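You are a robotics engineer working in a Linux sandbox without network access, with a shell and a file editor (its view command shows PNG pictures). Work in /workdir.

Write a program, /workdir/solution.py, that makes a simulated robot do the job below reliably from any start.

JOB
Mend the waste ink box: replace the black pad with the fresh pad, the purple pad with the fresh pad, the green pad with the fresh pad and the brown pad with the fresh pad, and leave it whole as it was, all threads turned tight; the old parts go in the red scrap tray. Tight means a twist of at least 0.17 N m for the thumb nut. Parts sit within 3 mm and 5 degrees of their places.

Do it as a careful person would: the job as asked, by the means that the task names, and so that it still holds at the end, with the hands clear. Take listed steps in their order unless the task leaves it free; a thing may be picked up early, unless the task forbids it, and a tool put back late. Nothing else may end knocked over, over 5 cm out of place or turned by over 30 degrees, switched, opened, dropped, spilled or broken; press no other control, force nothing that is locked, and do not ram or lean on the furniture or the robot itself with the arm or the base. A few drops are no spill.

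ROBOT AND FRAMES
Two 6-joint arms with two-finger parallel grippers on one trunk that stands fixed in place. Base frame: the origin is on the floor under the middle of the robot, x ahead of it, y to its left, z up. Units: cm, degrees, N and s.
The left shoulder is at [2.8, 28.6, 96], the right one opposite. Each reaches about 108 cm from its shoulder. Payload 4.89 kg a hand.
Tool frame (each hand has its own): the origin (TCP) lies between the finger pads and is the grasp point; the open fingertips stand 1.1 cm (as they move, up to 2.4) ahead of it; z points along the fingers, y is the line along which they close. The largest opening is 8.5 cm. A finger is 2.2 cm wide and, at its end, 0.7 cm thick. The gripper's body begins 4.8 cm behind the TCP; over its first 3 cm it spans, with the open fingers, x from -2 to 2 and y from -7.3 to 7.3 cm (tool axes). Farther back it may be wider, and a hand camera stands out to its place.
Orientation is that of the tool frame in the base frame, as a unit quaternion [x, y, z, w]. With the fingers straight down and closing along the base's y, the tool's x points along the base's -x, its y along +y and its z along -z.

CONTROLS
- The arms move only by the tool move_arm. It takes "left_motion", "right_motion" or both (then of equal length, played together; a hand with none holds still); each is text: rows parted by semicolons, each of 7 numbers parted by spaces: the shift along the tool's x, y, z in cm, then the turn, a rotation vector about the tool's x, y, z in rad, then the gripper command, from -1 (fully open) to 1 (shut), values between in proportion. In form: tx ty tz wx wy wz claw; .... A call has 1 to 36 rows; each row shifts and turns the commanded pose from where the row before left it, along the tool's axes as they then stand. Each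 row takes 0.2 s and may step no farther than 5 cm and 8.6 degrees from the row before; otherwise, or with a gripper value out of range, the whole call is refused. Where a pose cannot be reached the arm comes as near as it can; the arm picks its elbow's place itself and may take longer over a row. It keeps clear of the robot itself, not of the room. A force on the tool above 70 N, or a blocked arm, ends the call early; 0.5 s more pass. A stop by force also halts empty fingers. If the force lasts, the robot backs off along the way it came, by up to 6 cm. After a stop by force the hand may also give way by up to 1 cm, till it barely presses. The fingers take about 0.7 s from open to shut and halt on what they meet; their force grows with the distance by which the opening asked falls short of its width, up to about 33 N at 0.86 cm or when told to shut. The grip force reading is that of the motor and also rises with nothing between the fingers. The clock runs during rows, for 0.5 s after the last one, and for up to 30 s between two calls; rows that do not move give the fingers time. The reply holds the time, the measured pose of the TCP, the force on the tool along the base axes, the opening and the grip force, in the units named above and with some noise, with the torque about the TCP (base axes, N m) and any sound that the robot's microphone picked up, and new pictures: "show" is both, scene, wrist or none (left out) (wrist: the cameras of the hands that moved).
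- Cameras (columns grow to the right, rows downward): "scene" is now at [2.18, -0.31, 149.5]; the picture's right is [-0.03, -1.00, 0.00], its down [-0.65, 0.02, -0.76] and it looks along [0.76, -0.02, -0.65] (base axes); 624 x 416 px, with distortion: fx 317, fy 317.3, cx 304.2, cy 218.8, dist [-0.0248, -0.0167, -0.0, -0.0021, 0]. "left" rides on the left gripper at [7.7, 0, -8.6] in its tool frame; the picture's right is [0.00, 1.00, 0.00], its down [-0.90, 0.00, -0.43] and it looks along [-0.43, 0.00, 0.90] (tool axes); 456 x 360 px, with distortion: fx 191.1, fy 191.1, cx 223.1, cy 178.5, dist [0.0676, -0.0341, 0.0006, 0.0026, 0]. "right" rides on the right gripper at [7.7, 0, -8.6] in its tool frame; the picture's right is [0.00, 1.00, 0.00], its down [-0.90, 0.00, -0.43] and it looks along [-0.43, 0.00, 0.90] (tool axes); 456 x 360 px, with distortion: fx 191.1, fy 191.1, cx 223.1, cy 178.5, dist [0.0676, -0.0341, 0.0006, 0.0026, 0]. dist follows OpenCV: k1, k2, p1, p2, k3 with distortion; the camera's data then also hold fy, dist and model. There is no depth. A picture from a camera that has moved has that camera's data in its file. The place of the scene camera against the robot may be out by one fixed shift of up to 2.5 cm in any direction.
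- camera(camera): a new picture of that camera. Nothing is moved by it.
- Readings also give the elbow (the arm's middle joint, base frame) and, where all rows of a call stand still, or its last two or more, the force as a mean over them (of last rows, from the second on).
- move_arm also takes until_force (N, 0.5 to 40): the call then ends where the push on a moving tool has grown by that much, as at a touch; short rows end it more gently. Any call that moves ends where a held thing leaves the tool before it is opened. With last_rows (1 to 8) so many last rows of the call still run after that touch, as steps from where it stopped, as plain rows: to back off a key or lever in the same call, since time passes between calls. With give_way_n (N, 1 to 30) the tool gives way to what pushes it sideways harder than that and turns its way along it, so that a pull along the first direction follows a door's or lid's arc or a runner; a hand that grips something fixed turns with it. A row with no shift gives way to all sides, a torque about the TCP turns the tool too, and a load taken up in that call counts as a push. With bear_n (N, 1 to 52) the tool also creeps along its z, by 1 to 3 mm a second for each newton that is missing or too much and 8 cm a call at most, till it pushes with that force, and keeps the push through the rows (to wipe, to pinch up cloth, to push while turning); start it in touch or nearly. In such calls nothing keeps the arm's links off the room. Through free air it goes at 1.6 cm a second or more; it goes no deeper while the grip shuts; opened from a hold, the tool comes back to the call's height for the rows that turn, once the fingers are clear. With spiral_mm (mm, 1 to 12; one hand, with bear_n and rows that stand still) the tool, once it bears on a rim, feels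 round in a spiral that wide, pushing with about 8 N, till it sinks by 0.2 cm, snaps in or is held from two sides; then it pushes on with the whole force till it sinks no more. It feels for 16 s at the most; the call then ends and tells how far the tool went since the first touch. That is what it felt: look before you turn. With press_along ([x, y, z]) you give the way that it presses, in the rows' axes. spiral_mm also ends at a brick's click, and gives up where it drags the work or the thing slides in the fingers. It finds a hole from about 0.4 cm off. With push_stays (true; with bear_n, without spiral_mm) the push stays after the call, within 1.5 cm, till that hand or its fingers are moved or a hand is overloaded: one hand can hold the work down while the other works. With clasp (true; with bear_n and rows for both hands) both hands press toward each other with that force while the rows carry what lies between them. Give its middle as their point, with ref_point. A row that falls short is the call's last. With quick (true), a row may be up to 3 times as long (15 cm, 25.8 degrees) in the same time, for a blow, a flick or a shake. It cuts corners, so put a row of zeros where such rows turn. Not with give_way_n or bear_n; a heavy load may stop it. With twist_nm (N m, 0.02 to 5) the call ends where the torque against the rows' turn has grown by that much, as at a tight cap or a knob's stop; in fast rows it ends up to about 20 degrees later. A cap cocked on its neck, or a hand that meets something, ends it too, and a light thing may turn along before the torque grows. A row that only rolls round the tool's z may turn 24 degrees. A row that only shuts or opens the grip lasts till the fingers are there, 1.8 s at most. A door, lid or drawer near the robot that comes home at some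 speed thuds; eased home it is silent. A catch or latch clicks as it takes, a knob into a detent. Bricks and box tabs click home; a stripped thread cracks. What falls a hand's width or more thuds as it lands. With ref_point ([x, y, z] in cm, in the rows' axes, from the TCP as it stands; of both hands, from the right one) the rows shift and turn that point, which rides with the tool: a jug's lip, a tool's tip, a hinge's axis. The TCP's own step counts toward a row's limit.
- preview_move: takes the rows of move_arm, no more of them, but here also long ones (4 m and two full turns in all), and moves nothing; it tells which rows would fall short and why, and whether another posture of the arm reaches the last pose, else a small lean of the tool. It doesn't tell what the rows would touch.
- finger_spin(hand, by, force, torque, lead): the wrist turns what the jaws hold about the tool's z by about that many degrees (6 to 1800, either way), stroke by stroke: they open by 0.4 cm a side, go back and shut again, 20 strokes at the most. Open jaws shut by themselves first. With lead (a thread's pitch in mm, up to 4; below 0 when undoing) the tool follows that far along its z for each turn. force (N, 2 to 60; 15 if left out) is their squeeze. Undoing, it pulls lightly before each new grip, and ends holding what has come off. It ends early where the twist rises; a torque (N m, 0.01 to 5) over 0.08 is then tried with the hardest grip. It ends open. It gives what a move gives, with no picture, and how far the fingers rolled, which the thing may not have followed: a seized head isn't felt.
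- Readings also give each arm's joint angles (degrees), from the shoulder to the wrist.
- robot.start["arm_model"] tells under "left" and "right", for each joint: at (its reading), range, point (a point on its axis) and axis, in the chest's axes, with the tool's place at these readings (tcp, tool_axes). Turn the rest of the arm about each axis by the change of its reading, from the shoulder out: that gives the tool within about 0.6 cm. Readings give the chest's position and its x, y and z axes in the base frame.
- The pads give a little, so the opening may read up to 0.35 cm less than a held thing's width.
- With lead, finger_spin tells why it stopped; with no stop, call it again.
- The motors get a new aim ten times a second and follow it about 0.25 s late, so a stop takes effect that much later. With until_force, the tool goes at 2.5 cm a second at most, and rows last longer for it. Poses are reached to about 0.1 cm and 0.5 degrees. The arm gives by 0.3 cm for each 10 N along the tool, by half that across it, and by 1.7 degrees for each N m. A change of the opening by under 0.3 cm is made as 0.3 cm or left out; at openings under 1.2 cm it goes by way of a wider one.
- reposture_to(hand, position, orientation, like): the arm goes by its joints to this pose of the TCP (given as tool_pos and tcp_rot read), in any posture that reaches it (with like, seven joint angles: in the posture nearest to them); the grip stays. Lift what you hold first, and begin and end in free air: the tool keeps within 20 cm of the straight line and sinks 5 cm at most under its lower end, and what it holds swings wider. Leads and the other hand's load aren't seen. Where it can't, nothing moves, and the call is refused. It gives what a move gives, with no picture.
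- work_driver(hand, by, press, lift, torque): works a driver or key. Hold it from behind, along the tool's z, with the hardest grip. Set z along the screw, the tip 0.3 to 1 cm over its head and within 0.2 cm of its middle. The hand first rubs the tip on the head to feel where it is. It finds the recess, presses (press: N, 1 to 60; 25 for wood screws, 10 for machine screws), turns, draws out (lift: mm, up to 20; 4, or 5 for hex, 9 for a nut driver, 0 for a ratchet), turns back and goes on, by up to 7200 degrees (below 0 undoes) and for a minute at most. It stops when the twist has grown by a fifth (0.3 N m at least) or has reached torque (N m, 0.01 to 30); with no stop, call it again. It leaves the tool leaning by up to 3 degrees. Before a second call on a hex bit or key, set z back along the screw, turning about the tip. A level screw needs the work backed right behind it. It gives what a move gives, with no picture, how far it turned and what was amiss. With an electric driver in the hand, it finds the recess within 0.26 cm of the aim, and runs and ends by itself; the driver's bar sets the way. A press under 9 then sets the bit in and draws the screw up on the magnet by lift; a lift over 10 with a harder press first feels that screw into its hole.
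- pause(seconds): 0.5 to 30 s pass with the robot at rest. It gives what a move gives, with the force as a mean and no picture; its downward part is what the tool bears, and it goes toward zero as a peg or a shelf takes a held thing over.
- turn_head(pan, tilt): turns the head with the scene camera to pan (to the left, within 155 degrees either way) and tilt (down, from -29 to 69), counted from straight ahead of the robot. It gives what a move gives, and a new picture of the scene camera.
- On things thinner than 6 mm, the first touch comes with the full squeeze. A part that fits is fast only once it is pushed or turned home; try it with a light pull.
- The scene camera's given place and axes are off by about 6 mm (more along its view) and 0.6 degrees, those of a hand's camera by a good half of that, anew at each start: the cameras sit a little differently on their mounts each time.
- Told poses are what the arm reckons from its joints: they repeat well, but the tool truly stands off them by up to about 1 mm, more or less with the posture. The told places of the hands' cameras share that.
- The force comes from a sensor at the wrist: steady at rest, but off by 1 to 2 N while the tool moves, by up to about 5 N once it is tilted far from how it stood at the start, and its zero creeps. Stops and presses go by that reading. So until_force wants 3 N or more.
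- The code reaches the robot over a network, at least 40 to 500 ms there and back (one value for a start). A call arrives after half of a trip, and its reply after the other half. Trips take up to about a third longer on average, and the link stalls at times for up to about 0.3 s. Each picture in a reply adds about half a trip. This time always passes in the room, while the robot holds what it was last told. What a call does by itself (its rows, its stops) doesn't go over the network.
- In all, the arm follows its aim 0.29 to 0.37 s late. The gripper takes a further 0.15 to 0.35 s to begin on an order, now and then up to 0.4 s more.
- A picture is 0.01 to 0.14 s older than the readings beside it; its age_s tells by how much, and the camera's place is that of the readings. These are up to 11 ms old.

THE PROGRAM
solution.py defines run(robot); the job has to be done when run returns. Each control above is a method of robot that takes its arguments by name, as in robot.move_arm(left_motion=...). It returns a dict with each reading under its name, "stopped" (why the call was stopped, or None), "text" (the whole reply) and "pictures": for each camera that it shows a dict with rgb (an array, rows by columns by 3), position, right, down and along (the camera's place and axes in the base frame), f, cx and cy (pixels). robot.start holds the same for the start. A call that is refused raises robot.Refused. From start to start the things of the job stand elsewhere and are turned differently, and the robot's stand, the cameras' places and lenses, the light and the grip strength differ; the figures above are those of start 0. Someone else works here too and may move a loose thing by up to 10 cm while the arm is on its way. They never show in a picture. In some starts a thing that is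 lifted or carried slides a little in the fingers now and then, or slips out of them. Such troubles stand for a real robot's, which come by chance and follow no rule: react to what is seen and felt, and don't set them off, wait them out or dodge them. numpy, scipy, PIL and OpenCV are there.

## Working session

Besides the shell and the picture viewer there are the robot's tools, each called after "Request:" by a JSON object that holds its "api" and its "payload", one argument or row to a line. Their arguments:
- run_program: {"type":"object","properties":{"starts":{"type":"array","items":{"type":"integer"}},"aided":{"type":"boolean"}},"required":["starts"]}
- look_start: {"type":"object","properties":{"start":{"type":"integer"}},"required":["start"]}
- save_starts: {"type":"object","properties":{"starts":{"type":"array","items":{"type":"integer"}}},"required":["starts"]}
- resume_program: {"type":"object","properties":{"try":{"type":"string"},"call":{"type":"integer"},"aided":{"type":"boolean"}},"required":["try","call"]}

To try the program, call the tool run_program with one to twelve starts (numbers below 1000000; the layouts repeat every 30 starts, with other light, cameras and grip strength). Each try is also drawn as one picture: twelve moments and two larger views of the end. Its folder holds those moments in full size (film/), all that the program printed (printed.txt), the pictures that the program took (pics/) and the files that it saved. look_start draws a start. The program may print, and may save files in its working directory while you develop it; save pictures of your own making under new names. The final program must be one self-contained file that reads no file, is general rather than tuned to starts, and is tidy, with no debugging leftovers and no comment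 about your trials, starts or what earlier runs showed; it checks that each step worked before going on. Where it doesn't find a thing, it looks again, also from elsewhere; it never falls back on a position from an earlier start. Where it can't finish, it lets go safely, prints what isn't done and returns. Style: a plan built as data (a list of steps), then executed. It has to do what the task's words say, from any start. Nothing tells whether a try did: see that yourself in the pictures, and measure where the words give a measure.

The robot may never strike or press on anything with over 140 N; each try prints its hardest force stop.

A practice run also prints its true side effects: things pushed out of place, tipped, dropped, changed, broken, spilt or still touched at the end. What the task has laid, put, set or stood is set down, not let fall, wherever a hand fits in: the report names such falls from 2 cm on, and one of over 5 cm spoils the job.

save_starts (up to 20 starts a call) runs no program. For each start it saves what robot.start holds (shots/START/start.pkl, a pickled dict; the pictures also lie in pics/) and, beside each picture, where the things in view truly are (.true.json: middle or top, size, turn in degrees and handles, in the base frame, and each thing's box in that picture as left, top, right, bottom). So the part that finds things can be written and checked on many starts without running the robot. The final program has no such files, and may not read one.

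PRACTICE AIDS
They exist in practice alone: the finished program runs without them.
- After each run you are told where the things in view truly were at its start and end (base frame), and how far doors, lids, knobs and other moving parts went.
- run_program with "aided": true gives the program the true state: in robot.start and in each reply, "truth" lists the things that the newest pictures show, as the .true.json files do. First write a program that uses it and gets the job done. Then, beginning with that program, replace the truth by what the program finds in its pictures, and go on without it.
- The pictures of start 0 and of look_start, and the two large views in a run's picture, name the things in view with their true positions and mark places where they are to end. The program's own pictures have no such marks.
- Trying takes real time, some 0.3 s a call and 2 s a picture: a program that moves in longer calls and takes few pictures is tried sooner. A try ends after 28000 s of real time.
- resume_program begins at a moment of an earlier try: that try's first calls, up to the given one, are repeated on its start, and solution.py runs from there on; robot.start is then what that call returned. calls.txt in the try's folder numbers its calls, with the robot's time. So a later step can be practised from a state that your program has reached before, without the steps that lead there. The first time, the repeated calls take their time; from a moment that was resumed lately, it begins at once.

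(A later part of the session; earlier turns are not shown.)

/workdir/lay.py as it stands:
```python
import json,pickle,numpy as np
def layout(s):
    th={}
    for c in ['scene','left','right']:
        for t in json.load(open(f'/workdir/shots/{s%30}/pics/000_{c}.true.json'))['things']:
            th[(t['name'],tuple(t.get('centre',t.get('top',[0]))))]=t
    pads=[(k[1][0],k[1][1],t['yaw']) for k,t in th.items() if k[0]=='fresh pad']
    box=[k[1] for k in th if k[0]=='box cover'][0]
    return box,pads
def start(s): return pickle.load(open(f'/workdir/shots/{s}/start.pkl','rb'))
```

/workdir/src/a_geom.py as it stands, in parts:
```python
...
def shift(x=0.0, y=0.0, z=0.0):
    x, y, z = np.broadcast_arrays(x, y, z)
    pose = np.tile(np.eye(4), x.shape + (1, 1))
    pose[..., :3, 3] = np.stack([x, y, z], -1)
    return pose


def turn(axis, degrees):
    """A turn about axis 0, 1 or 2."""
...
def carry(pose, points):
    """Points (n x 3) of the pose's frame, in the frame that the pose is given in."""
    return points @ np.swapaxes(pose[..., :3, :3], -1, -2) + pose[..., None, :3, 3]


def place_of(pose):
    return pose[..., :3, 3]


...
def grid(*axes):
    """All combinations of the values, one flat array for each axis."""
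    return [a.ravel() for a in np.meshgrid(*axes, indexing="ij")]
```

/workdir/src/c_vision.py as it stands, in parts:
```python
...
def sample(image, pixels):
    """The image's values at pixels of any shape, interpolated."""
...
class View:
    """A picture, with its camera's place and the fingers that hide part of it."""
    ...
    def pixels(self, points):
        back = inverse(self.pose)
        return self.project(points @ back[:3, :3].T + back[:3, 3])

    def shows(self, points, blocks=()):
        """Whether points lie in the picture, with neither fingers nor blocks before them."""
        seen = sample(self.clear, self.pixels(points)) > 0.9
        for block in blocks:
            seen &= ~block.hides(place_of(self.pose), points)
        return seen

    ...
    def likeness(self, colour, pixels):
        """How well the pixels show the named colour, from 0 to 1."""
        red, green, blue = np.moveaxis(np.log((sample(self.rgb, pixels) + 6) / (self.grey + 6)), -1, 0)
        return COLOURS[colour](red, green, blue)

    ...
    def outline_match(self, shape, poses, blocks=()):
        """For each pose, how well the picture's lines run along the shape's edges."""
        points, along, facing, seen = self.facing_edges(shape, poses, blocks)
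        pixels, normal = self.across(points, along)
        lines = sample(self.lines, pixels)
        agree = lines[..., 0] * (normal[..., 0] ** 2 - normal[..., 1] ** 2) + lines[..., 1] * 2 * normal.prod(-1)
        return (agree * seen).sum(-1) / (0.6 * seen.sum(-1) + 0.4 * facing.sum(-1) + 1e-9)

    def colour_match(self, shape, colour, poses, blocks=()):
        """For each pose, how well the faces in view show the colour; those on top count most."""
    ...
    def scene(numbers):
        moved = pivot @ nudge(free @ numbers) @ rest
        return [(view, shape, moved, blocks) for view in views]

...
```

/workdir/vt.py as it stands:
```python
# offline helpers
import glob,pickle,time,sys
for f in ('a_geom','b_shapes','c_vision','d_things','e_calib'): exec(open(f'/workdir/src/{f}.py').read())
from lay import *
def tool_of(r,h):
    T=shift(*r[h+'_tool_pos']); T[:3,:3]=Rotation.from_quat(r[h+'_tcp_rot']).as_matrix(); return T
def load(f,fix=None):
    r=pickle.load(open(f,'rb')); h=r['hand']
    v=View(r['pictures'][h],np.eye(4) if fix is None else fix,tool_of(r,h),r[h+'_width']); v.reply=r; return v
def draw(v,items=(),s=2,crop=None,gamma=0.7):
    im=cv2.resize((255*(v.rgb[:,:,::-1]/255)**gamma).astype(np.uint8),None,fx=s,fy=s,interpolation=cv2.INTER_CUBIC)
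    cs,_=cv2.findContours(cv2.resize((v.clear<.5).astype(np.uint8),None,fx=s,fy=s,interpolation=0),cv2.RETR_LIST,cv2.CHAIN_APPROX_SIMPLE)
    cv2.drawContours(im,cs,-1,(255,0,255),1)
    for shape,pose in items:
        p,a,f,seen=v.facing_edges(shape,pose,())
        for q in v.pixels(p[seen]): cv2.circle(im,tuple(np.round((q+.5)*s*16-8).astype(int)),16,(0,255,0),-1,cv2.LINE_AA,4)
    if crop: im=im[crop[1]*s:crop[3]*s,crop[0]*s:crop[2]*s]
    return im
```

View /workdir/tmp/a.png

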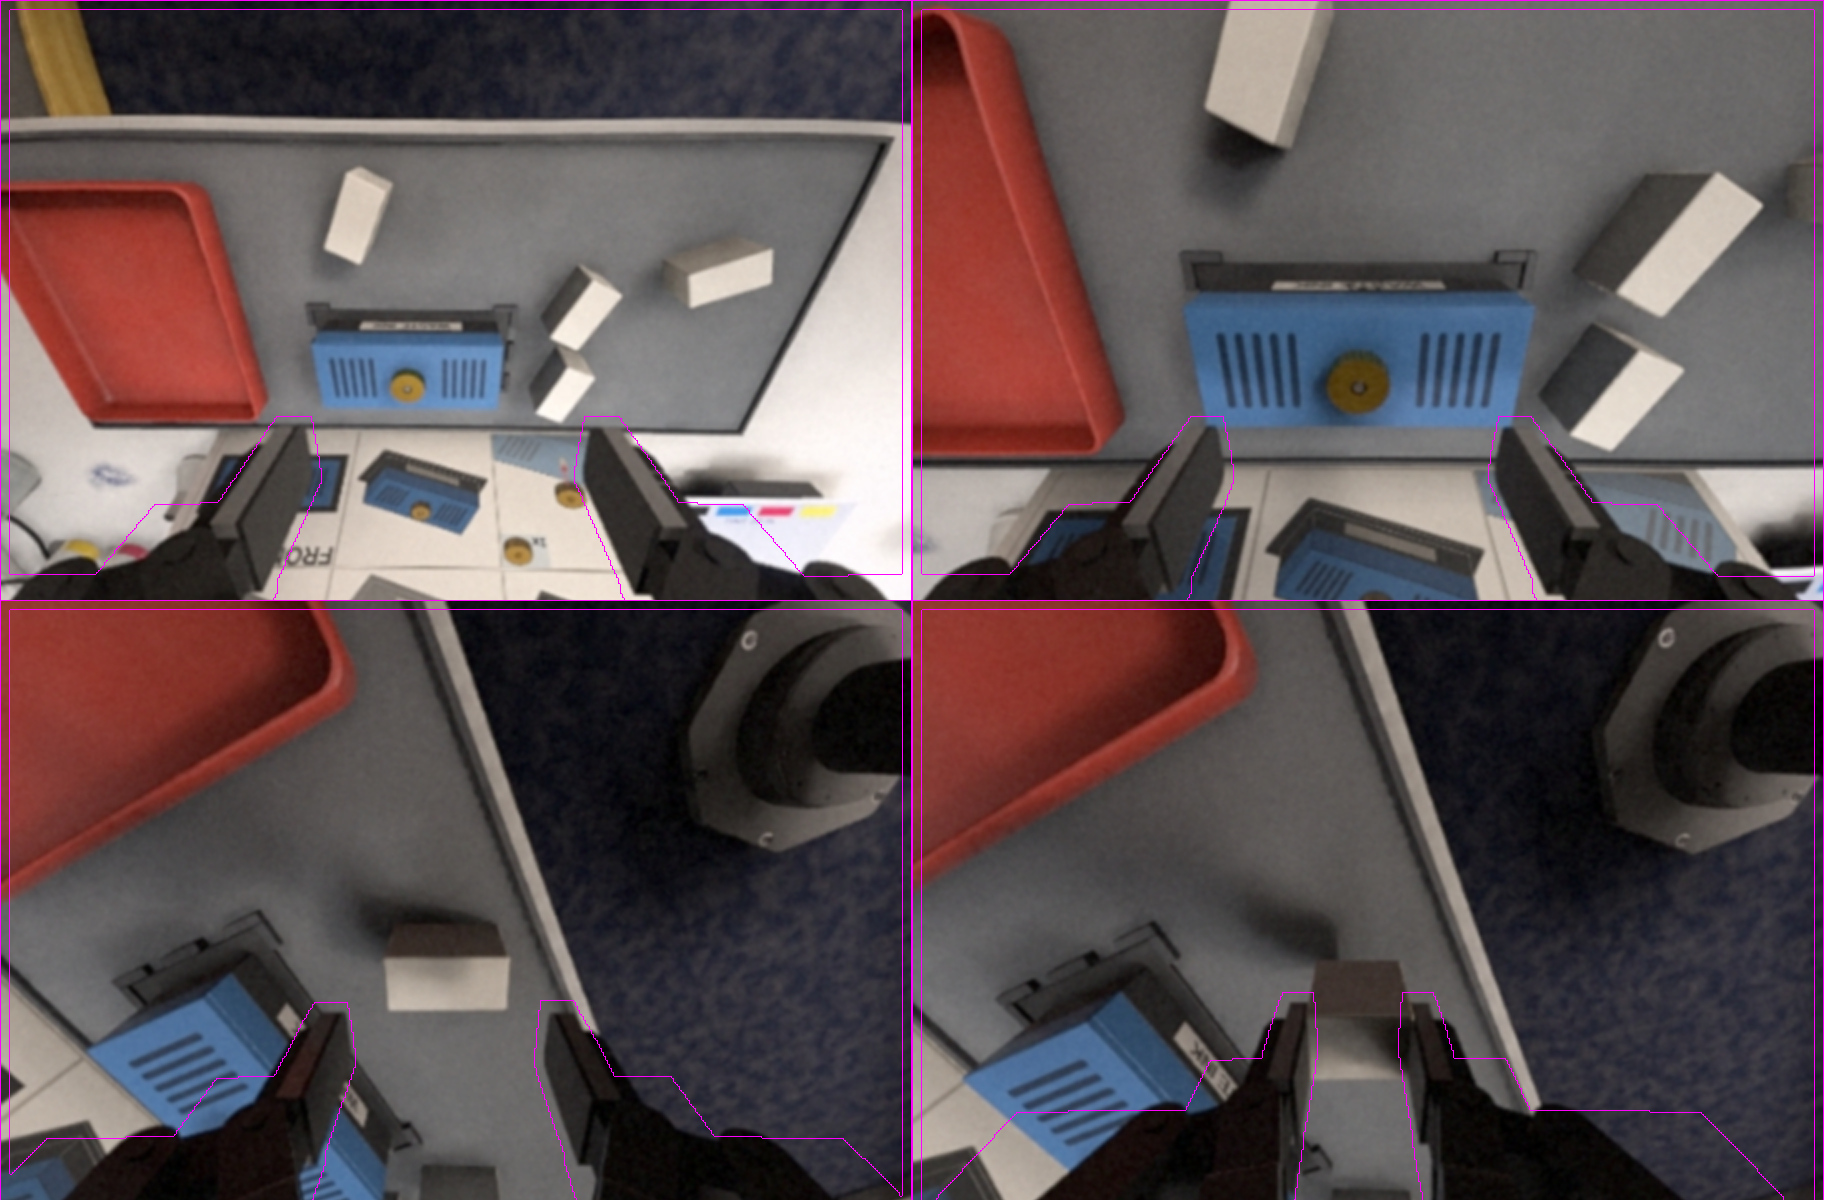

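View /workdir/tmp/b.png

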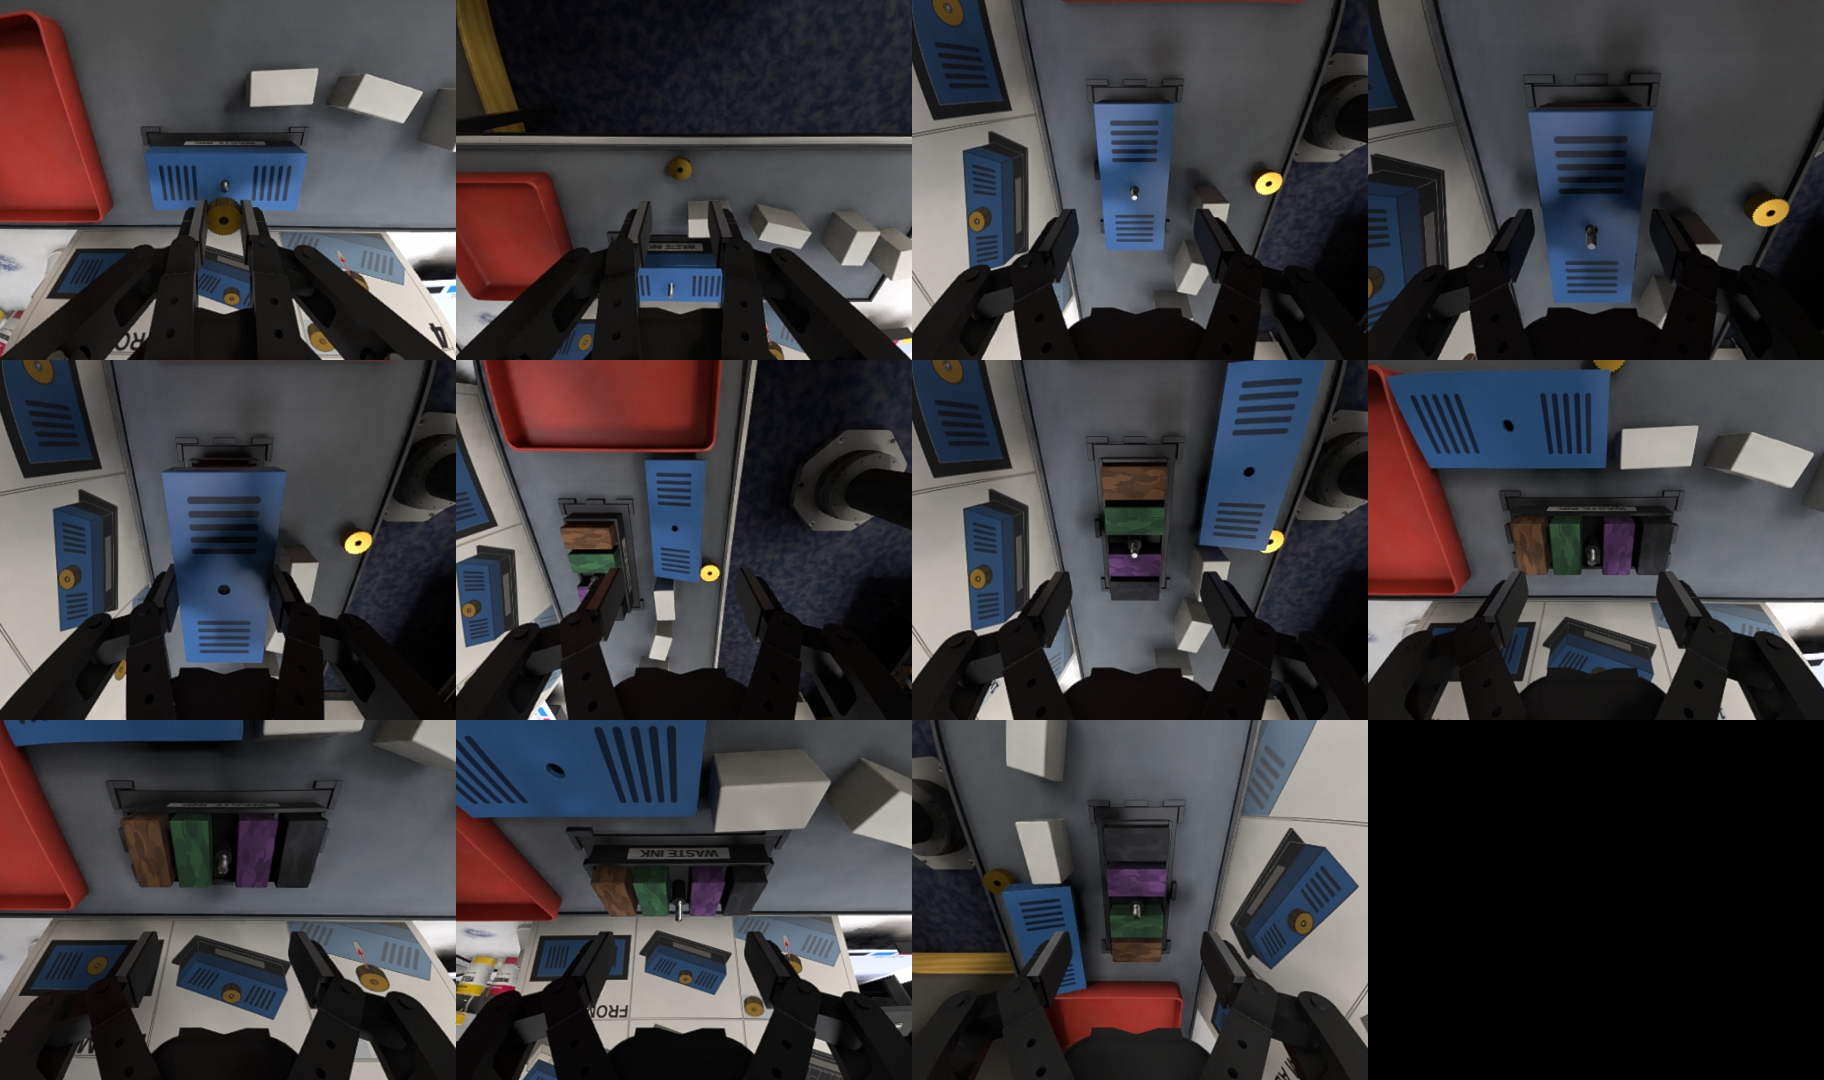

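```bash
cd /workdir && grep -l moved runs/*/printed.txt; grep moved runs/*/printed.txt | cut -c1-400; cat runs/009_start1/printed.txt | cut -c1-200; cat runs/009_start1/calls.txt | cut -c1-160 | head -30; python3 -c "
import pickle
r=pickle.load(open('runs/009_start1/00_over.pkl','rb'))
print(r['text']); print([k for k in r]); 
for t in r['truth']: print(t)
s=pickle.load(open('shots/0/start.pkl','rb')); print(s['arm_model']['left']); print(list(s))
"
```

```text
2.4 [49.96, 41.98, 104.95] 0.0 -0.1 -0.3 F [0.4, 0.3, 0.0] Tz 0.0 w 8.52 gf 0.1  []
3.8 [49.99, -42.01, 104.99] 0.0 0.0 0.2 F [0.3, -0.2, -0.2] Tz -0.01 w 8.52 gf 0.0  []
7.2 [73.71, -10.04, 95.9] 0.2 -5.0 -0.4 F [0.0, -0.8, -0.9] Tz 0.0 w 8.52 gf 0.0  []
9.1 [81.71, -12.98, 85.46] -0.2 0.1 0.2 F [0.0, 0.2, -0.2] Tz 0.0 w 8.52 gf 0.0  []
12.8 [81.69, -12.97, 85.45] 90.0 0.0 0.0 F [-0.2, -0.2, -0.2] Tz -0.01 w 8.52 gf 0.0  []
18.9 [81.71, -12.97, 85.48] -90.1 -0.1 -0.1 F [0.2, -0.1, -0.1] Tz 0.0 w 8.52 gf 0.1  []
25.0 [81.66, -12.98, 86.47] 90.1 -24.8 -0.2 F [-0.9, -0.7, 0.0] Tz -0.07 w 8.52 gf 0.0  []
26.7 [81.7, -13.03, 86.52] 89.8 -0.3 0.0 F [-0.2, -0.4, -0.3] Tz 0.0 w 8.52 gf 0.0  []
28.5 [70.41, -16.14, 86.56] 65.2 0.3 -0.1 F [0.1, 0.2, -0.7] Tz -0.01 w 6.45 gf 0.1  []
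29.9 [70.37, -16.12, 83.45] 64.9 -0.1 0.1 F [0.2, 0.3, 0.0] Tz 0.0 w 6.45 gf 0.1  []
32.6 [70.4, -16.08, 79.22] 64.9 -0.1 0.1 F [0.0, -0.1, 0.6] Tz 0.0 w 6.45 gf 0.1  []
35.4 [70.41, -16.06, 79.41] 64.9 -0.1 0.2 F [-0.6, -0.6, 4.2] Tz 0.0 w 3.24 gf 43.6  []
37.2 [70.33, -16.05, 81.84] 64.9 -0.1 0.2 F [0.1, -0.1, -0.1] Tz -0.02 w 3.24 gf 43.0  []
39.1 [70.5, -16.12, 82.03] 64.9 20.3 -0.4 F [-0.6, 1.4, 0.0] Tz 0.06 w 3.24 gf 43.7  []
41.6 [70.41, -16.16, 81.98] 65.1 -40.2 0.3 F [0.2, -2.9, -1.4] Tz 0.13 w 3.24 gf 43.4  []
43.2 [70.42, -16.16, 81.98] 65.1 -40.3 0.3 F [0.0, -2.9, -1.5] Tz 0.11 w 7.56 gf 0.0  []
45.6 [70.34, -16.05, 85.99] 64.7 0.3 0.0 F [0.3, -0.4, 0.0] Tz -0.01 w 7.56 gf 0.0  []
48.7 [73.65, -10.0, 96.02] 0.5 -5.2 -0.0 F [0.3, -1.0, -1.3] Tz 0.0 w 7.56 gf 0.1  []
52.0 [47.96, -4.89, 117.95] 89.7 0.1 -0.1 F [0.3, -0.1, -0.8] Tz -0.03 w 7.56 gf 0.1  []
1 2.4 s move_arm
2 3.8 s move_arm
3 3.9 s camera
4 7.2 s move_arm
5 9.1 s move_arm
6 12.8 s move_arm
7 18.9 s move_arm
8 25.0 s move_arm
9 26.7 s move_arm
10 28.5 s move_arm
11 29.9 s move_arm
12 32.6 s move_arm
13 35.4 s move_arm
14 37.2 s move_arm
15 39.1 s move_arm
16 41.6 s move_arm
17 43.2 s move_arm
18 45.6 s move_arm
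19 48.7 s move_arm
20 52.0 s move_arm
21 52.1 s camera
t: 7.2
left_tool_pos: [49.99, 41.94, 104.96]
left_tcp_rot: [0.0, 1.0, 0.0, 0.0]
left_wrist_force: [0.2, 0.1, -0.1]
left_mean force: [0.05, 0.04, 0.16]
left_torque: [-0.01, 0.0, -0.01]
left_width: 8.52
left_grasp_force: 0.0
left_joint angles: [-17.7, -8.5, 0.0, 111.5, 103.0, 90.0, -17.7]
left_elbow: [0.18, 39.41, 137.99]
right_tool_pos: [73.71, -10.04, 95.9]
right_tcp_rot: [-0.002, 0.999, -0.003, 0.044]
right_wrist_force: [0.0, -0.8, -0.9]
right_mean force: [0.59, -0.1, -0.81]
right_torque: [0.12, 0.0, 0.0]
right_width: 8.52
right_grasp_force: 0.0
right_joint angles: [15.5, 35.0, 0.0, 72.3, 112.1, 91.7, 15.2]
right_elbow: [29.31, -34.79, 130.81]
right joints allow a turn about the tool's z of: [160.0, -190.0]
chest position: [0.02, 0.03, 96.0]
chest axes: [[1.0, 0.0001, 0.0], [-0.0001, 1.0, 0.0], [0.0, 0.0, 1.0]]
head pan, tilt: [-15.2, 45.4]
['stopped', 'text', 't', 'left_tool_pos', 'left_tcp_rot', 'left_wrist_force', 'left_mean force', 'left_torque', 'left_width', 'left_grasp_force', 'left_joint angles', 'left_elbow', 'right_tool_pos', 'right_tcp_rot', 'right_wrist_force', 'right_mean force', 'right_torque', 'right_width', 'right_grasp_force', 'right_joint angles', 'right_elbow', "right joints allow a turn about the tool's z of", 'chest position', 'chest axes', 'head pan, tilt', 'truth', 'pictures', 'hand']
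{'name': 'fresh pad', 'centre': [74.1, 8.6, 76.5], 'size': [2.5, 5.0, 3.8], 'yaw': -159.0, 'tilt': 0, 'foot_top_z': [74.6, 78.4]}
{'name': 'fresh pad', 'centre': [76.9, -0.3, 76.5], 'size': [2.5, 5.0, 3.8], 'yaw': 63.0, 'tilt': 0, 'foot_top_z': [74.6, 78.4]}
{'name': 'fresh pad', 'centre': [83.9, -0.6, 76.5], 'size': [2.5, 5.0, 3.8], 'yaw': 67.0, 'tilt': 0, 'foot_top_z': [74.6, 78.4]}
{'name': 'fresh pad', 'centre': [70.4, -16.1, 76.5], 'size': [2.5, 5.0, 3.8], 'yaw': 65.0, 'tilt': 0, 'foot_top_z': [74.6, 78.4]}
{'name': 'box cover', 'centre': [81.7, -13.0, 78.2], 'size': [14.0, 5.8, 2.1], 'yaw': -90.0, 'tilt': 0, 'foot_top_z': [77.2, 79.3]}
{'name': 'thumb nut', 'centre': [81.7, -13.0, 80.0], 'size': [2.4, 2.4, 1.4], 'yaw': -90.0, 'tilt': 0, 'foot_top_z': [79.3, 80.7]}
{'name': 'red scrap tray', 'top': [78.2, -34.0, 75.0], 'size': [14.0, 18.0], 'yaw': -90.0}
{'name': 'waste ink box', 'centre': [81.7, -13.0, 77.6], 'size': [16.0, 7.4, 6.1], 'yaw': -90.0, 'tilt': 0, 'foot_top_z': [74.6, 80.7]}
{'name': 'grey job board', 'centre': [78.2, -13.0, 74.7], 'size': [62.0, 25.0, 1.5], 'yaw': -90.0, 'tilt': 0, 'foot_top_z': [74.0, 75.5]}
{'name': 'waste ink box leaflet', 'centre': [96.5, -12.2, 87.2], 'size': [40.0, 11.5, 26.5], 'yaw': -90.0, 'tilt': 0, 'foot_top_z': [74.0, 100.5]}
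{'name': 'scrap tray', 'centre': [78.2, -34.0, 76.0], 'size': [15.0, 19.0, 2.8], 'yaw': -90.0, 'tilt': 0, 'foot_top_z': [74.6, 77.4]}
{'name': 'funnel', 'centre': [97.5, -36.5, 76.9], 'size': [5.8, 5.0, 5.8], 'yaw': -70.0, 'tilt': 0, 'foot_top_z': [74.0, 79.8]}
{'at': [13.57, 4.63, 0.0, 94.81, 99.47, 89.96, 13.58], 'range': [[-170.0, 170.0], [-95.0, 112.0], [0.0, 0.0], [2.0, 164.0], [-66.0, 273.0], [-170.0, 170.0], [-175.0, 175.0]], 'point': [[6.0, 42.0, 0.0], [2.76, 28.59, 0.0], [2.76, 28.59, 0.0], [9.17, 40.51, 42.36], [46.76, 31.44, 35.93], [43.78, 19.1, 35.93], [53.51, 16.74, 25.94]], 'axis': [[0.0, 0.0, -1.0], [0.2346, 0.9721, 0.0], [0.0, 0.0, 0.0], [0.2346, 0.9721, 0.0], [-0.2346, -0.9721, 0.0], [0.9721, -0.2346, 0.0006], [-0.0005, 0.0008, 1.0]], 'slides': [False, False, False, False, False, False, False], 'tcp': [53.51, 16.73, 11.74], 'tool_axes': [[-1.0, -0.0001, -0.0005], [-0.0001, 1.0, -0.0008], [0.0005, -0.0008, -1.0]]}
['stopped', 'text', 't', 'left_tool_pos', 'left_tcp_rot', 'left_wrist_force', 'left_torque', 'left_width', 'left_grasp_force', 'left_joint angles', 'left_elbow', 'right_tool_pos', 'right_tcp_rot', 'right_wrist_force', 'right_torque', 'right_width', 'right_grasp_force', 'right_joint angles', 'right_elbow', 'chest position', 'chest axes', 'head pan, tilt', 'pictures', 'arm_model']
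```

```bash
cd /workdir && cat > t5.py <<'EOF'
exec(open('vt.py').read())
ims=[]
for s in range(30):
    st=start(s); b,_=layout(s)
    v=View(st['pictures']['scene'],np.eye(4))
    c=v.pixels(np.array(b)).round().astype(int)
    im=np.pad(np.asarray(st['pictures']['scene']['rgb'])[:,:,::-1],((100,100),(100,100),(0,0)))[c[1]+100-60:c[1]+100+50,c[0]+100-90:c[0]+100+70]
    ims.append(cv2.resize(im,None,fx=2,fy=2,interpolation=cv2.INTER_CUBIC))
cv2.imwrite('tmp/a.png',np.vstack([np.hstack(ims[i:i+6]) for i in range(0,30,6)]))
EOF
python3 t5.py
```

```text
(no output)
```

View /workdir/tmp/a.png

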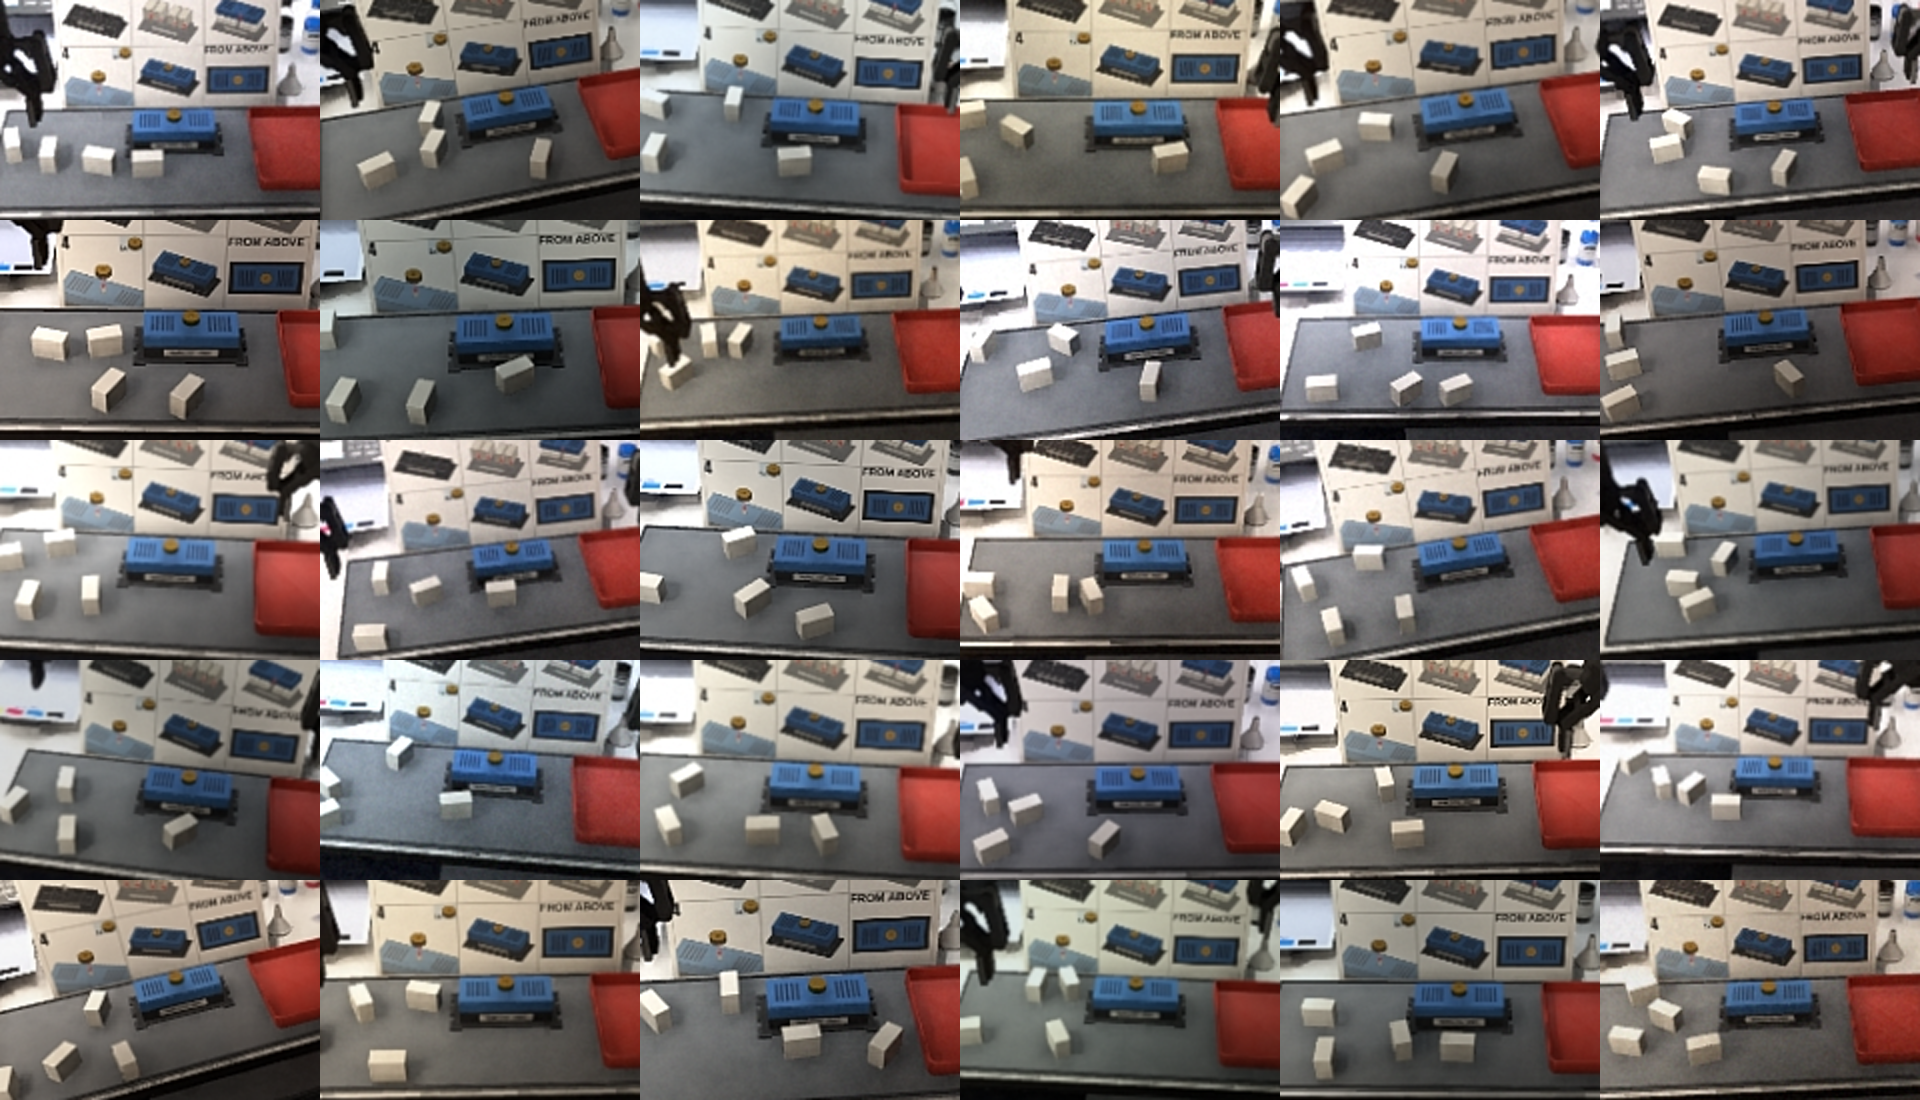

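```bash
cd /workdir && cat > t5.py <<'EOF'
exec(open('vt.py').read())
def box_guesses(view):
    view.grey=np.full(3,view.grey.mean())
    frames = shift(*grid(np.arange(40.0, 105.0, 0.4), np.arange(-50.0, 50.0, 0.4), [BENCH_HEIGHT]))
    nuts = place_of(frames @ NUT_SEAT)
    frames = frames[view.shows(nuts) & (view.likeness("yellow", view.pixels(nuts)) > 0.2)]
    frames = (frames[:, None] @ turn(2, np.arange(-30.0, 31.0, 5.0))).reshape(-1, 4, 4)
    frames = frames[view.colour_match(COVER.coarse, "blue", frames @ COVER_SEAT) > 0.3]
    board = carry(frames, np.stack(grid(np.linspace(-13, -6, 3), np.linspace(-9, 9, 7), [0.0]), -1))
    plain = np.median(np.abs(sample(view.lines,view.pixels(board))).sum(-1),-1)
    a,b,c=view.outline_match(COVER.coarse, frames @ COVER_SEAT), view.colour_match(COVER.coarse, "blue", frames @ COVER_SEAT), view.colour_match(NUT.coarse, "yellow", frames @ NUT_SEAT)
    return frames,a,b,c,plain
def test(p,b,name):
    v=View(p,np.eye(4)); t=time.time()
    f,a,bb,c,pl=box_guesses(v); sc=a+bb+0.5*c-0*pl
    err=np.linalg.norm(place_of(f)[:,:2]-b[:2],axis=1)
    i=sc.argmax(); far=np.where(err>5,sc,-9); j=far.argmax()
    print(name,'%.1fs'%(time.time()-t),len(f),np.round(place_of(f[i])[:2]-b[:2],1),'yaw %.0f'%np.degrees(np.arctan2(f[i][1,0],f[i][0,0])),'%.2f (%.2f %.2f %.2f %.2f) | %.2f (%.2f %.2f %.2f %.2f)'%(sc[i],a[i],bb[i],c[i],pl[i],far[j],a[j],bb[j],c[j],pl[j]),np.round(place_of(f[j])[:2]-b[:2],0))
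for s in range(30):
    test(start(s)['pictures']['scene'],np.array(layout(s)[0]),s)
for s in (1,2,3,7,8,16):
    test(pickle.load(open(f'runs/009_start{s}/scene.pkl','rb'))['pictures']['scene'],np.array(layout(s)[0]),s)
EOF
python3 t5.py
```

```text
0 0.2s 221 [-0.7  1.4] yaw 0 1.60 (0.61 0.87 0.25 0.30) | -9.00 (0.23 0.73 0.31 0.77) [-1.  1.]
1 0.1s 364 [ 2.7 -1.4] yaw 0 1.78 (0.60 0.87 0.62 0.40) | 1.22 (0.44 0.67 0.23 0.57) [ 5. -2.]
2 0.1s 299 [0.9 1.2] yaw 0 1.70 (0.57 0.87 0.52 0.33) | -9.00 (0.29 0.79 0.43 0.51) [0. 1.]
3 0.1s 364 [0.3 0.8] yaw 0 1.72 (0.56 0.85 0.62 0.23) | -9.00 (0.20 0.69 0.56 0.24) [-0.  0.]
4 0.1s 300 [ 2.5 -1. ] yaw 0 1.73 (0.57 0.86 0.58 0.37) | 0.72 (0.40 0.31 0.02 0.50) [ 14. -14.]
5 0.1s 286 [1.3 1. ] yaw 0 1.66 (0.61 0.83 0.42 0.50) | -9.00 (0.22 0.71 0.41 0.88) [0. 1.]
6 0.1s 470 [ 2.9 -1.4] yaw 0 1.89 (0.66 0.87 0.73 0.25) | 1.14 (0.33 0.68 0.26 0.54) [ 4. -2.]
7 0.1s 449 [ 1.7 -0.4] yaw 0 1.88 (0.64 0.87 0.75 0.25) | 1.07 (0.46 0.60 0.00 0.62) [ 13. -13.]
8 0.4s 364 [ 2.7 -0.2] yaw 0 1.71 (0.57 0.85 0.57 0.12) | 0.95 (0.35 0.54 0.11 0.24) [ 5. -0.]
9 0.1s 273 [ 1.3 -1.2] yaw 0 1.71 (0.61 0.87 0.47 0.37) | -9.00 (0.27 0.75 0.45 0.37) [ 1. -2.]
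10 0.1s 156 [ 2.5 -0. ] yaw -5 1.52 (0.53 0.87 0.24 0.55) | -9.00 (0.25 0.77 0.24 0.82) [ 2. -0.]
11 0.1s 351 [3.9 2.2] yaw 0 1.74 (0.56 0.87 0.63 0.31) | 1.69 (0.57 0.85 0.54 0.27) [4. 3.]
12 0.1s 208 [1.3 1.8] yaw 5 1.60 (0.61 0.84 0.29 0.32) | -9.00 (0.20 0.72 0.41 0.56) [1. 1.]
13 0.1s 208 [ 0.5 -2.4] yaw -5 1.56 (0.54 0.87 0.30 0.24) | -9.00 (0.20 0.72 0.32 0.38) [ 0. -2.]
14 0.1s 325 [1.3 0.2] yaw 0 1.77 (0.63 0.87 0.55 0.42) | 0.98 (0.46 0.50 0.05 0.80) [ 12. -12.]
15 0.1s 247 [ 1.1 -0.8] yaw -5 1.66 (0.59 0.85 0.43 0.25) | -9.00 (0.23 0.71 0.45 0.75) [ 1. -1.]
16 0.1s 247 [ 2.1 -0.2] yaw 0 1.60 (0.59 0.87 0.28 0.14) | -9.00 (0.22 0.71 0.34 0.33) [ 2. -1.]
17 0.1s 286 [ 2.7 -2.8] yaw 0 1.65 (0.56 0.87 0.45 0.19) | 1.31 (0.38 0.80 0.27 0.27) [ 4. -3.]
18 0.1s 247 [-1.1 -1.4] yaw 0 1.68 (0.62 0.87 0.37 0.27) | -9.00 (0.20 0.72 0.43 0.58) [-2. -1.]
19 0.1s 199 [3.5 1.2] yaw 0 1.54 (0.57 0.87 0.19 0.27) | 1.28 (0.48 0.77 0.07 0.45) [5. 1.]
20 0.1s 299 [-0.1  0.8] yaw 0 1.72 (0.61 0.87 0.48 0.35) | -9.00 (0.25 0.73 0.43 0.69) [-1.  0.]
21 0.1s 143 [-0.3  0.8] yaw 0 1.56 (0.60 0.86 0.19 0.42) | -9.00 (0.21 0.72 0.24 0.38) [-1.  0.]
22 0.1s 377 [-0.5  0.8] yaw 0 1.79 (0.60 0.84 0.71 0.24) | -9.00 (0.20 0.65 0.58 0.49) [-1.  0.]
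23 0.1s 247 [2.5 1.2] yaw 0 1.61 (0.55 0.86 0.39 0.40) | -9.00 (0.23 0.72 0.40 0.54) [2. 1.]
24 0.2s 325 [ 3.7 -0.4] yaw 0 1.71 (0.56 0.87 0.57 0.32) | 1.29 (0.45 0.71 0.24 0.50) [ 5. -0.]
25 0.2s 379 [ 1.3 -0.6] yaw 0 1.78 (0.58 0.86 0.69 0.15) | 0.61 (0.30 0.30 0.01 0.61) [ 13. -13.]
26 0.1s 433 [0.9 0.4] yaw 0 1.90 (0.64 0.87 0.79 0.30) | 0.88 (0.42 0.44 0.06 0.84) [ 12. -12.]
27 0.1s 325 [2.1 0.8] yaw 0 1.73 (0.64 0.87 0.44 0.23) | 0.74 (0.36 0.36 0.03 0.72) [ 13. -11.]
28 0.1s 364 [0.1 0.4] yaw 0 1.79 (0.60 0.87 0.64 0.23) | 0.88 (0.40 0.47 0.03 0.69) [ 11. -12.]
29 0.2s 351 [0.7 1.6] yaw 0 1.75 (0.59 0.86 0.60 0.20) | -9.00 (0.24 0.68 0.55 0.28) [0. 2.]
1 0.1s 351 [ 2.7 -1.4] yaw 0 1.79 (0.63 0.87 0.58 0.25) | 1.23 (0.47 0.66 0.21 0.70) [ 5. -2.]
2 0.1s 312 [0.9 1.2] yaw 0 1.70 (0.57 0.87 0.54 0.30) | -9.00 (0.29 0.77 0.45 0.42) [0. 1.]
3 0.1s 377 [0.3 0.8] yaw 0 1.73 (0.57 0.85 0.63 0.16) | -9.00 (0.19 0.68 0.59 0.16) [-0.  0.]
7 0.1s 419 [ 1.7 -0.4] yaw 0 1.89 (0.66 0.87 0.73 0.15) | 1.04 (0.47 0.54 0.05 0.58) [ 12. -13.]
8 0.2s 351 [ 2.7 -0.2] yaw 0 1.75 (0.64 0.85 0.52 0.14) | 0.98 (0.39 0.54 0.09 0.36) [ 5. -0.]
16 0.1s 234 [ 2.1 -0.2] yaw 0 1.65 (0.64 0.87 0.28 0.22) | -9.00 (0.28 0.71 0.34 0.41) [ 2. -1.]
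```

```bash
cd /workdir && grep -h -A12 -i "spin\|twist" runs/008_start0/printed.txt | cut -c1-260 | tail -50
```

```text
393.5 [86.69, -3.08, 82.04] 115.4 0.1 -0.2 F [0.0, 0.3, 0.2] Tz 0.01 w 3.68 gf 0.0 the twist at the wrist rose to the torque asked for [('fingers rolled', '0.0'), ('strokes', '2')]
, tilt: [-1.6, 40.7]
fingers rolled: 0.0
strokes: 2
stopped: the twist at the wrist rose to the torque asked for
      thumb nut [86.7, -3.0, 80.0] [2.4, 2.4, 1.4] -18.0 0 [79.3, 80.7]
395.4 [86.69, -3.08, 82.04] 115.4 0.2 -0.3 F [0.2, 0.1, -0.1] Tz 0.01 w 2.37 gf 32.2  []
396.8 [86.7, -3.08, 82.04] 117.1 0.2 -0.1 F [-0.2, -0.4, 1.4] Tz -0.13 w 2.37 gf 32.6  []
398.2 [86.7, -3.08, 82.04] 118.9 0.1 -0.2 F [-0.4, -0.3, 0.7] Tz -0.16 w 2.37 gf 32.5  []
399.7 [86.7, -3.09, 82.04] 121.0 0.2 -0.3 F [0.1, 0.2, 1.1] Tz -0.19 w 2.37 gf 33.5  []
401.1 [86.71, -3.09, 82.04] 122.8 0.1 -0.2 F [0.0, 1.1, 0.7] Tz -0.19 w 2.37 gf 32.8  []
402.5 [86.71, -3.09, 82.04] 124.8 0.2 -0.2 F [1.0, 0.1, 1.1] Tz -0.19 w 2.37 gf 32.6  []
404.0 [86.72, -3.09, 82.04] 127.1 0.2 -0.2 F [-0.8, 0.3, 0.9] Tz -0.17 w 2.37 gf 32.6  []
```

```bash
cd /workdir && tail -32 runs/008_start0/printed.txt | cut -c1-220; echo; cut -c1-200 runs/006_start0/printed.txt | head -40
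```

```text
335.9 [86.71, -2.95, 82.24] -129.9 0.1 -0.5 F [0.2, 0.1, 0.1] Tz 0.01 w 3.55 gf 0.1  []
339.3 [86.73, -2.96, 82.22] 160.0 0.0 0.0 F [0.0, -0.2, 0.1] Tz 0.03 w 3.55 gf 0.0  []
340.4 [86.72, -2.97, 82.11] 159.9 0.0 0.0 F [0.3, 0.0, 0.5] Tz 0.01 w 3.55 gf 0.0  []
342.0 [86.72, -3.07, 82.09] 159.9 0.0 0.0 F [-0.3, 0.1, 1.2] Tz 0.01 w 2.43 gf 18.1  []
352.0 [86.74, -3.05, 82.02] -129.6 0.0 -0.1 F [-0.1, 0.0, -1.5] Tz 0.02 w 2.43 gf 17.2  []
354.4 [86.73, -3.08, 82.13] -129.6 0.0 -0.1 F [-0.2, 0.3, -0.2] Tz 0.03 w 3.52 gf 0.1  []
357.8 [86.7, -3.05, 82.12] 160.3 0.0 0.1 F [0.0, -0.1, 0.5] Tz 0.0 w 3.52 gf 0.1  []
358.8 [86.71, -2.95, 82.01] 159.7 -0.2 -0.4 F [0.1, 0.2, 0.2] Tz 0.01 w 3.52 gf 0.0  []
360.3 [86.67, -3.03, 82.03] 159.7 -0.2 -0.2 F [-0.7, -2.4, 0.4] Tz 0.04 w 2.37 gf 18.3  []
366.9 [86.68, -3.03, 81.94] -130.2 -0.1 -0.0 F [-1.2, -3.1, -0.3] Tz 0.05 w 2.37 gf 18.2  []
368.1 [86.69, -2.94, 82.04] -129.7 0.2 -0.3 F [-0.3, 0.1, 0.6] Tz 0.0 w 3.49 gf 0.2  []
371.8 [86.71, -2.95, 82.02] 160.0 -0.2 -0.2 F [0.4, 0.7, 0.4] Tz -0.01 w 3.49 gf 0.0  []
372.8 [86.69, -3.05, 82.02] 160.0 -0.1 -0.1 F [0.0, 0.3, 0.5] Tz 0.0 w 3.49 gf 0.1  []
374.1 [86.69, -3.04, 82.04] 160.0 0.2 0.1 F [0.6, 0.1, 0.8] Tz 0.01 w 2.43 gf 17.7  []
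375.7 [86.7, -3.06, 82.03] 130.5 0.1 -0.0 F [0.0, 0.6, 0.6] Tz -0.03 w 2.4 gf 17.7 stopped in row 5 (right hand): the torque grew by the amount asked; th []
      thumb nut [86.7, -3.0, 80.0] [2.4, 2.4, 1.4] -1.0 0 [79.3, 80.7]
377.6 [86.69, -3.05, 82.03] 127.9 0.2 0.1 F [0.1, 0.4, 0.4] Tz 0.16 w 2.4 gf 17.0  []
379.0 [86.69, -3.06, 82.03] 125.1 0.2 -0.1 F [-0.8, -0.2, 0.0] Tz 0.13 w 2.4 gf 17.7  []
380.4 [86.69, -3.06, 82.03] 122.2 0.2 -0.1 F [0.0, 0.5, 0.1] Tz 0.21 w 2.4 gf 17.1  []
393.5 [86.69, -3.08, 82.04] 115.4 0.1 -0.2 F [0.0, 0.3, 0.2] Tz 0.01 w 3.68 gf 0.0 the twist at the wrist rose to the torque asked for [('fingers rolled', '0.0'), ('strokes', '2')]
, tilt: [-1.6, 40.7]
fingers rolled: 0.0
strokes: 2
stopped: the twist at the wrist rose to the torque asked for
      thumb nut [86.7, -3.0, 80.0] [2.4, 2.4, 1.4] -18.0 0 [79.3, 80.7]
395.4 [86.69, -3.08, 82.04] 115.4 0.2 -0.3 F [0.2, 0.1, -0.1] Tz 0.01 w 2.37 gf 32.2  []
396.8 [86.7, -3.08, 82.04] 117.1 0.2 -0.1 F [-0.2, -0.4, 1.4] Tz -0.13 w 2.37 gf 32.6  []
398.2 [86.7, -3.08, 82.04] 118.9 0.1 -0.2 F [-0.4, -0.3, 0.7] Tz -0.16 w 2.37 gf 32.5  []
399.7 [86.7, -3.09, 82.04] 121.0 0.2 -0.3 F [0.1, 0.2, 1.1] Tz -0.19 w 2.37 gf 33.5  []
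401.1 [86.71, -3.09, 82.04] 122.8 0.1 -0.2 F [0.0, 1.1, 0.7] Tz -0.19 w 2.37 gf 32.8  []
402.5 [86.71, -3.09, 82.04] 124.8 0.2 -0.2 F [1.0, 0.1, 1.1] Tz -0.19 w 2.37 gf 32.6  []
404.0 [86.72, -3.09, 82.04] 127.1 0.2 -0.2 F [-0.8, 0.3, 0.9] Tz -0.17 w 2.37 gf 32.6  []

252.8 right [86.73, -3.02, 82.6] [ 0.1 -0.1  0. ] F [0.4, 0.6, 0.2] T [-0.11, 0.02, 0.01] w 3.71 gf 0.0 stop: None []
262.2 right [86.74, -3.05, 83.11] [1.699e+02 1.000e-01 1.000e-01] F [0.1, -0.1, -0.7] T [0.01, 0.02, 0.0] w 2.4 gf 33.0 stop: it has come off its thread and is still held [('fingers rolled', -170.0), 
, tilt: [-1.6, 40.7]
fingers rolled: -170.0
strokes: 2
stopped: it has come off its thread and is still held
      thumb nut [86.7, -3.0, 81.1] [2.4, 2.4, 1.4] 72.0 0 [80.4, 81.8]
```

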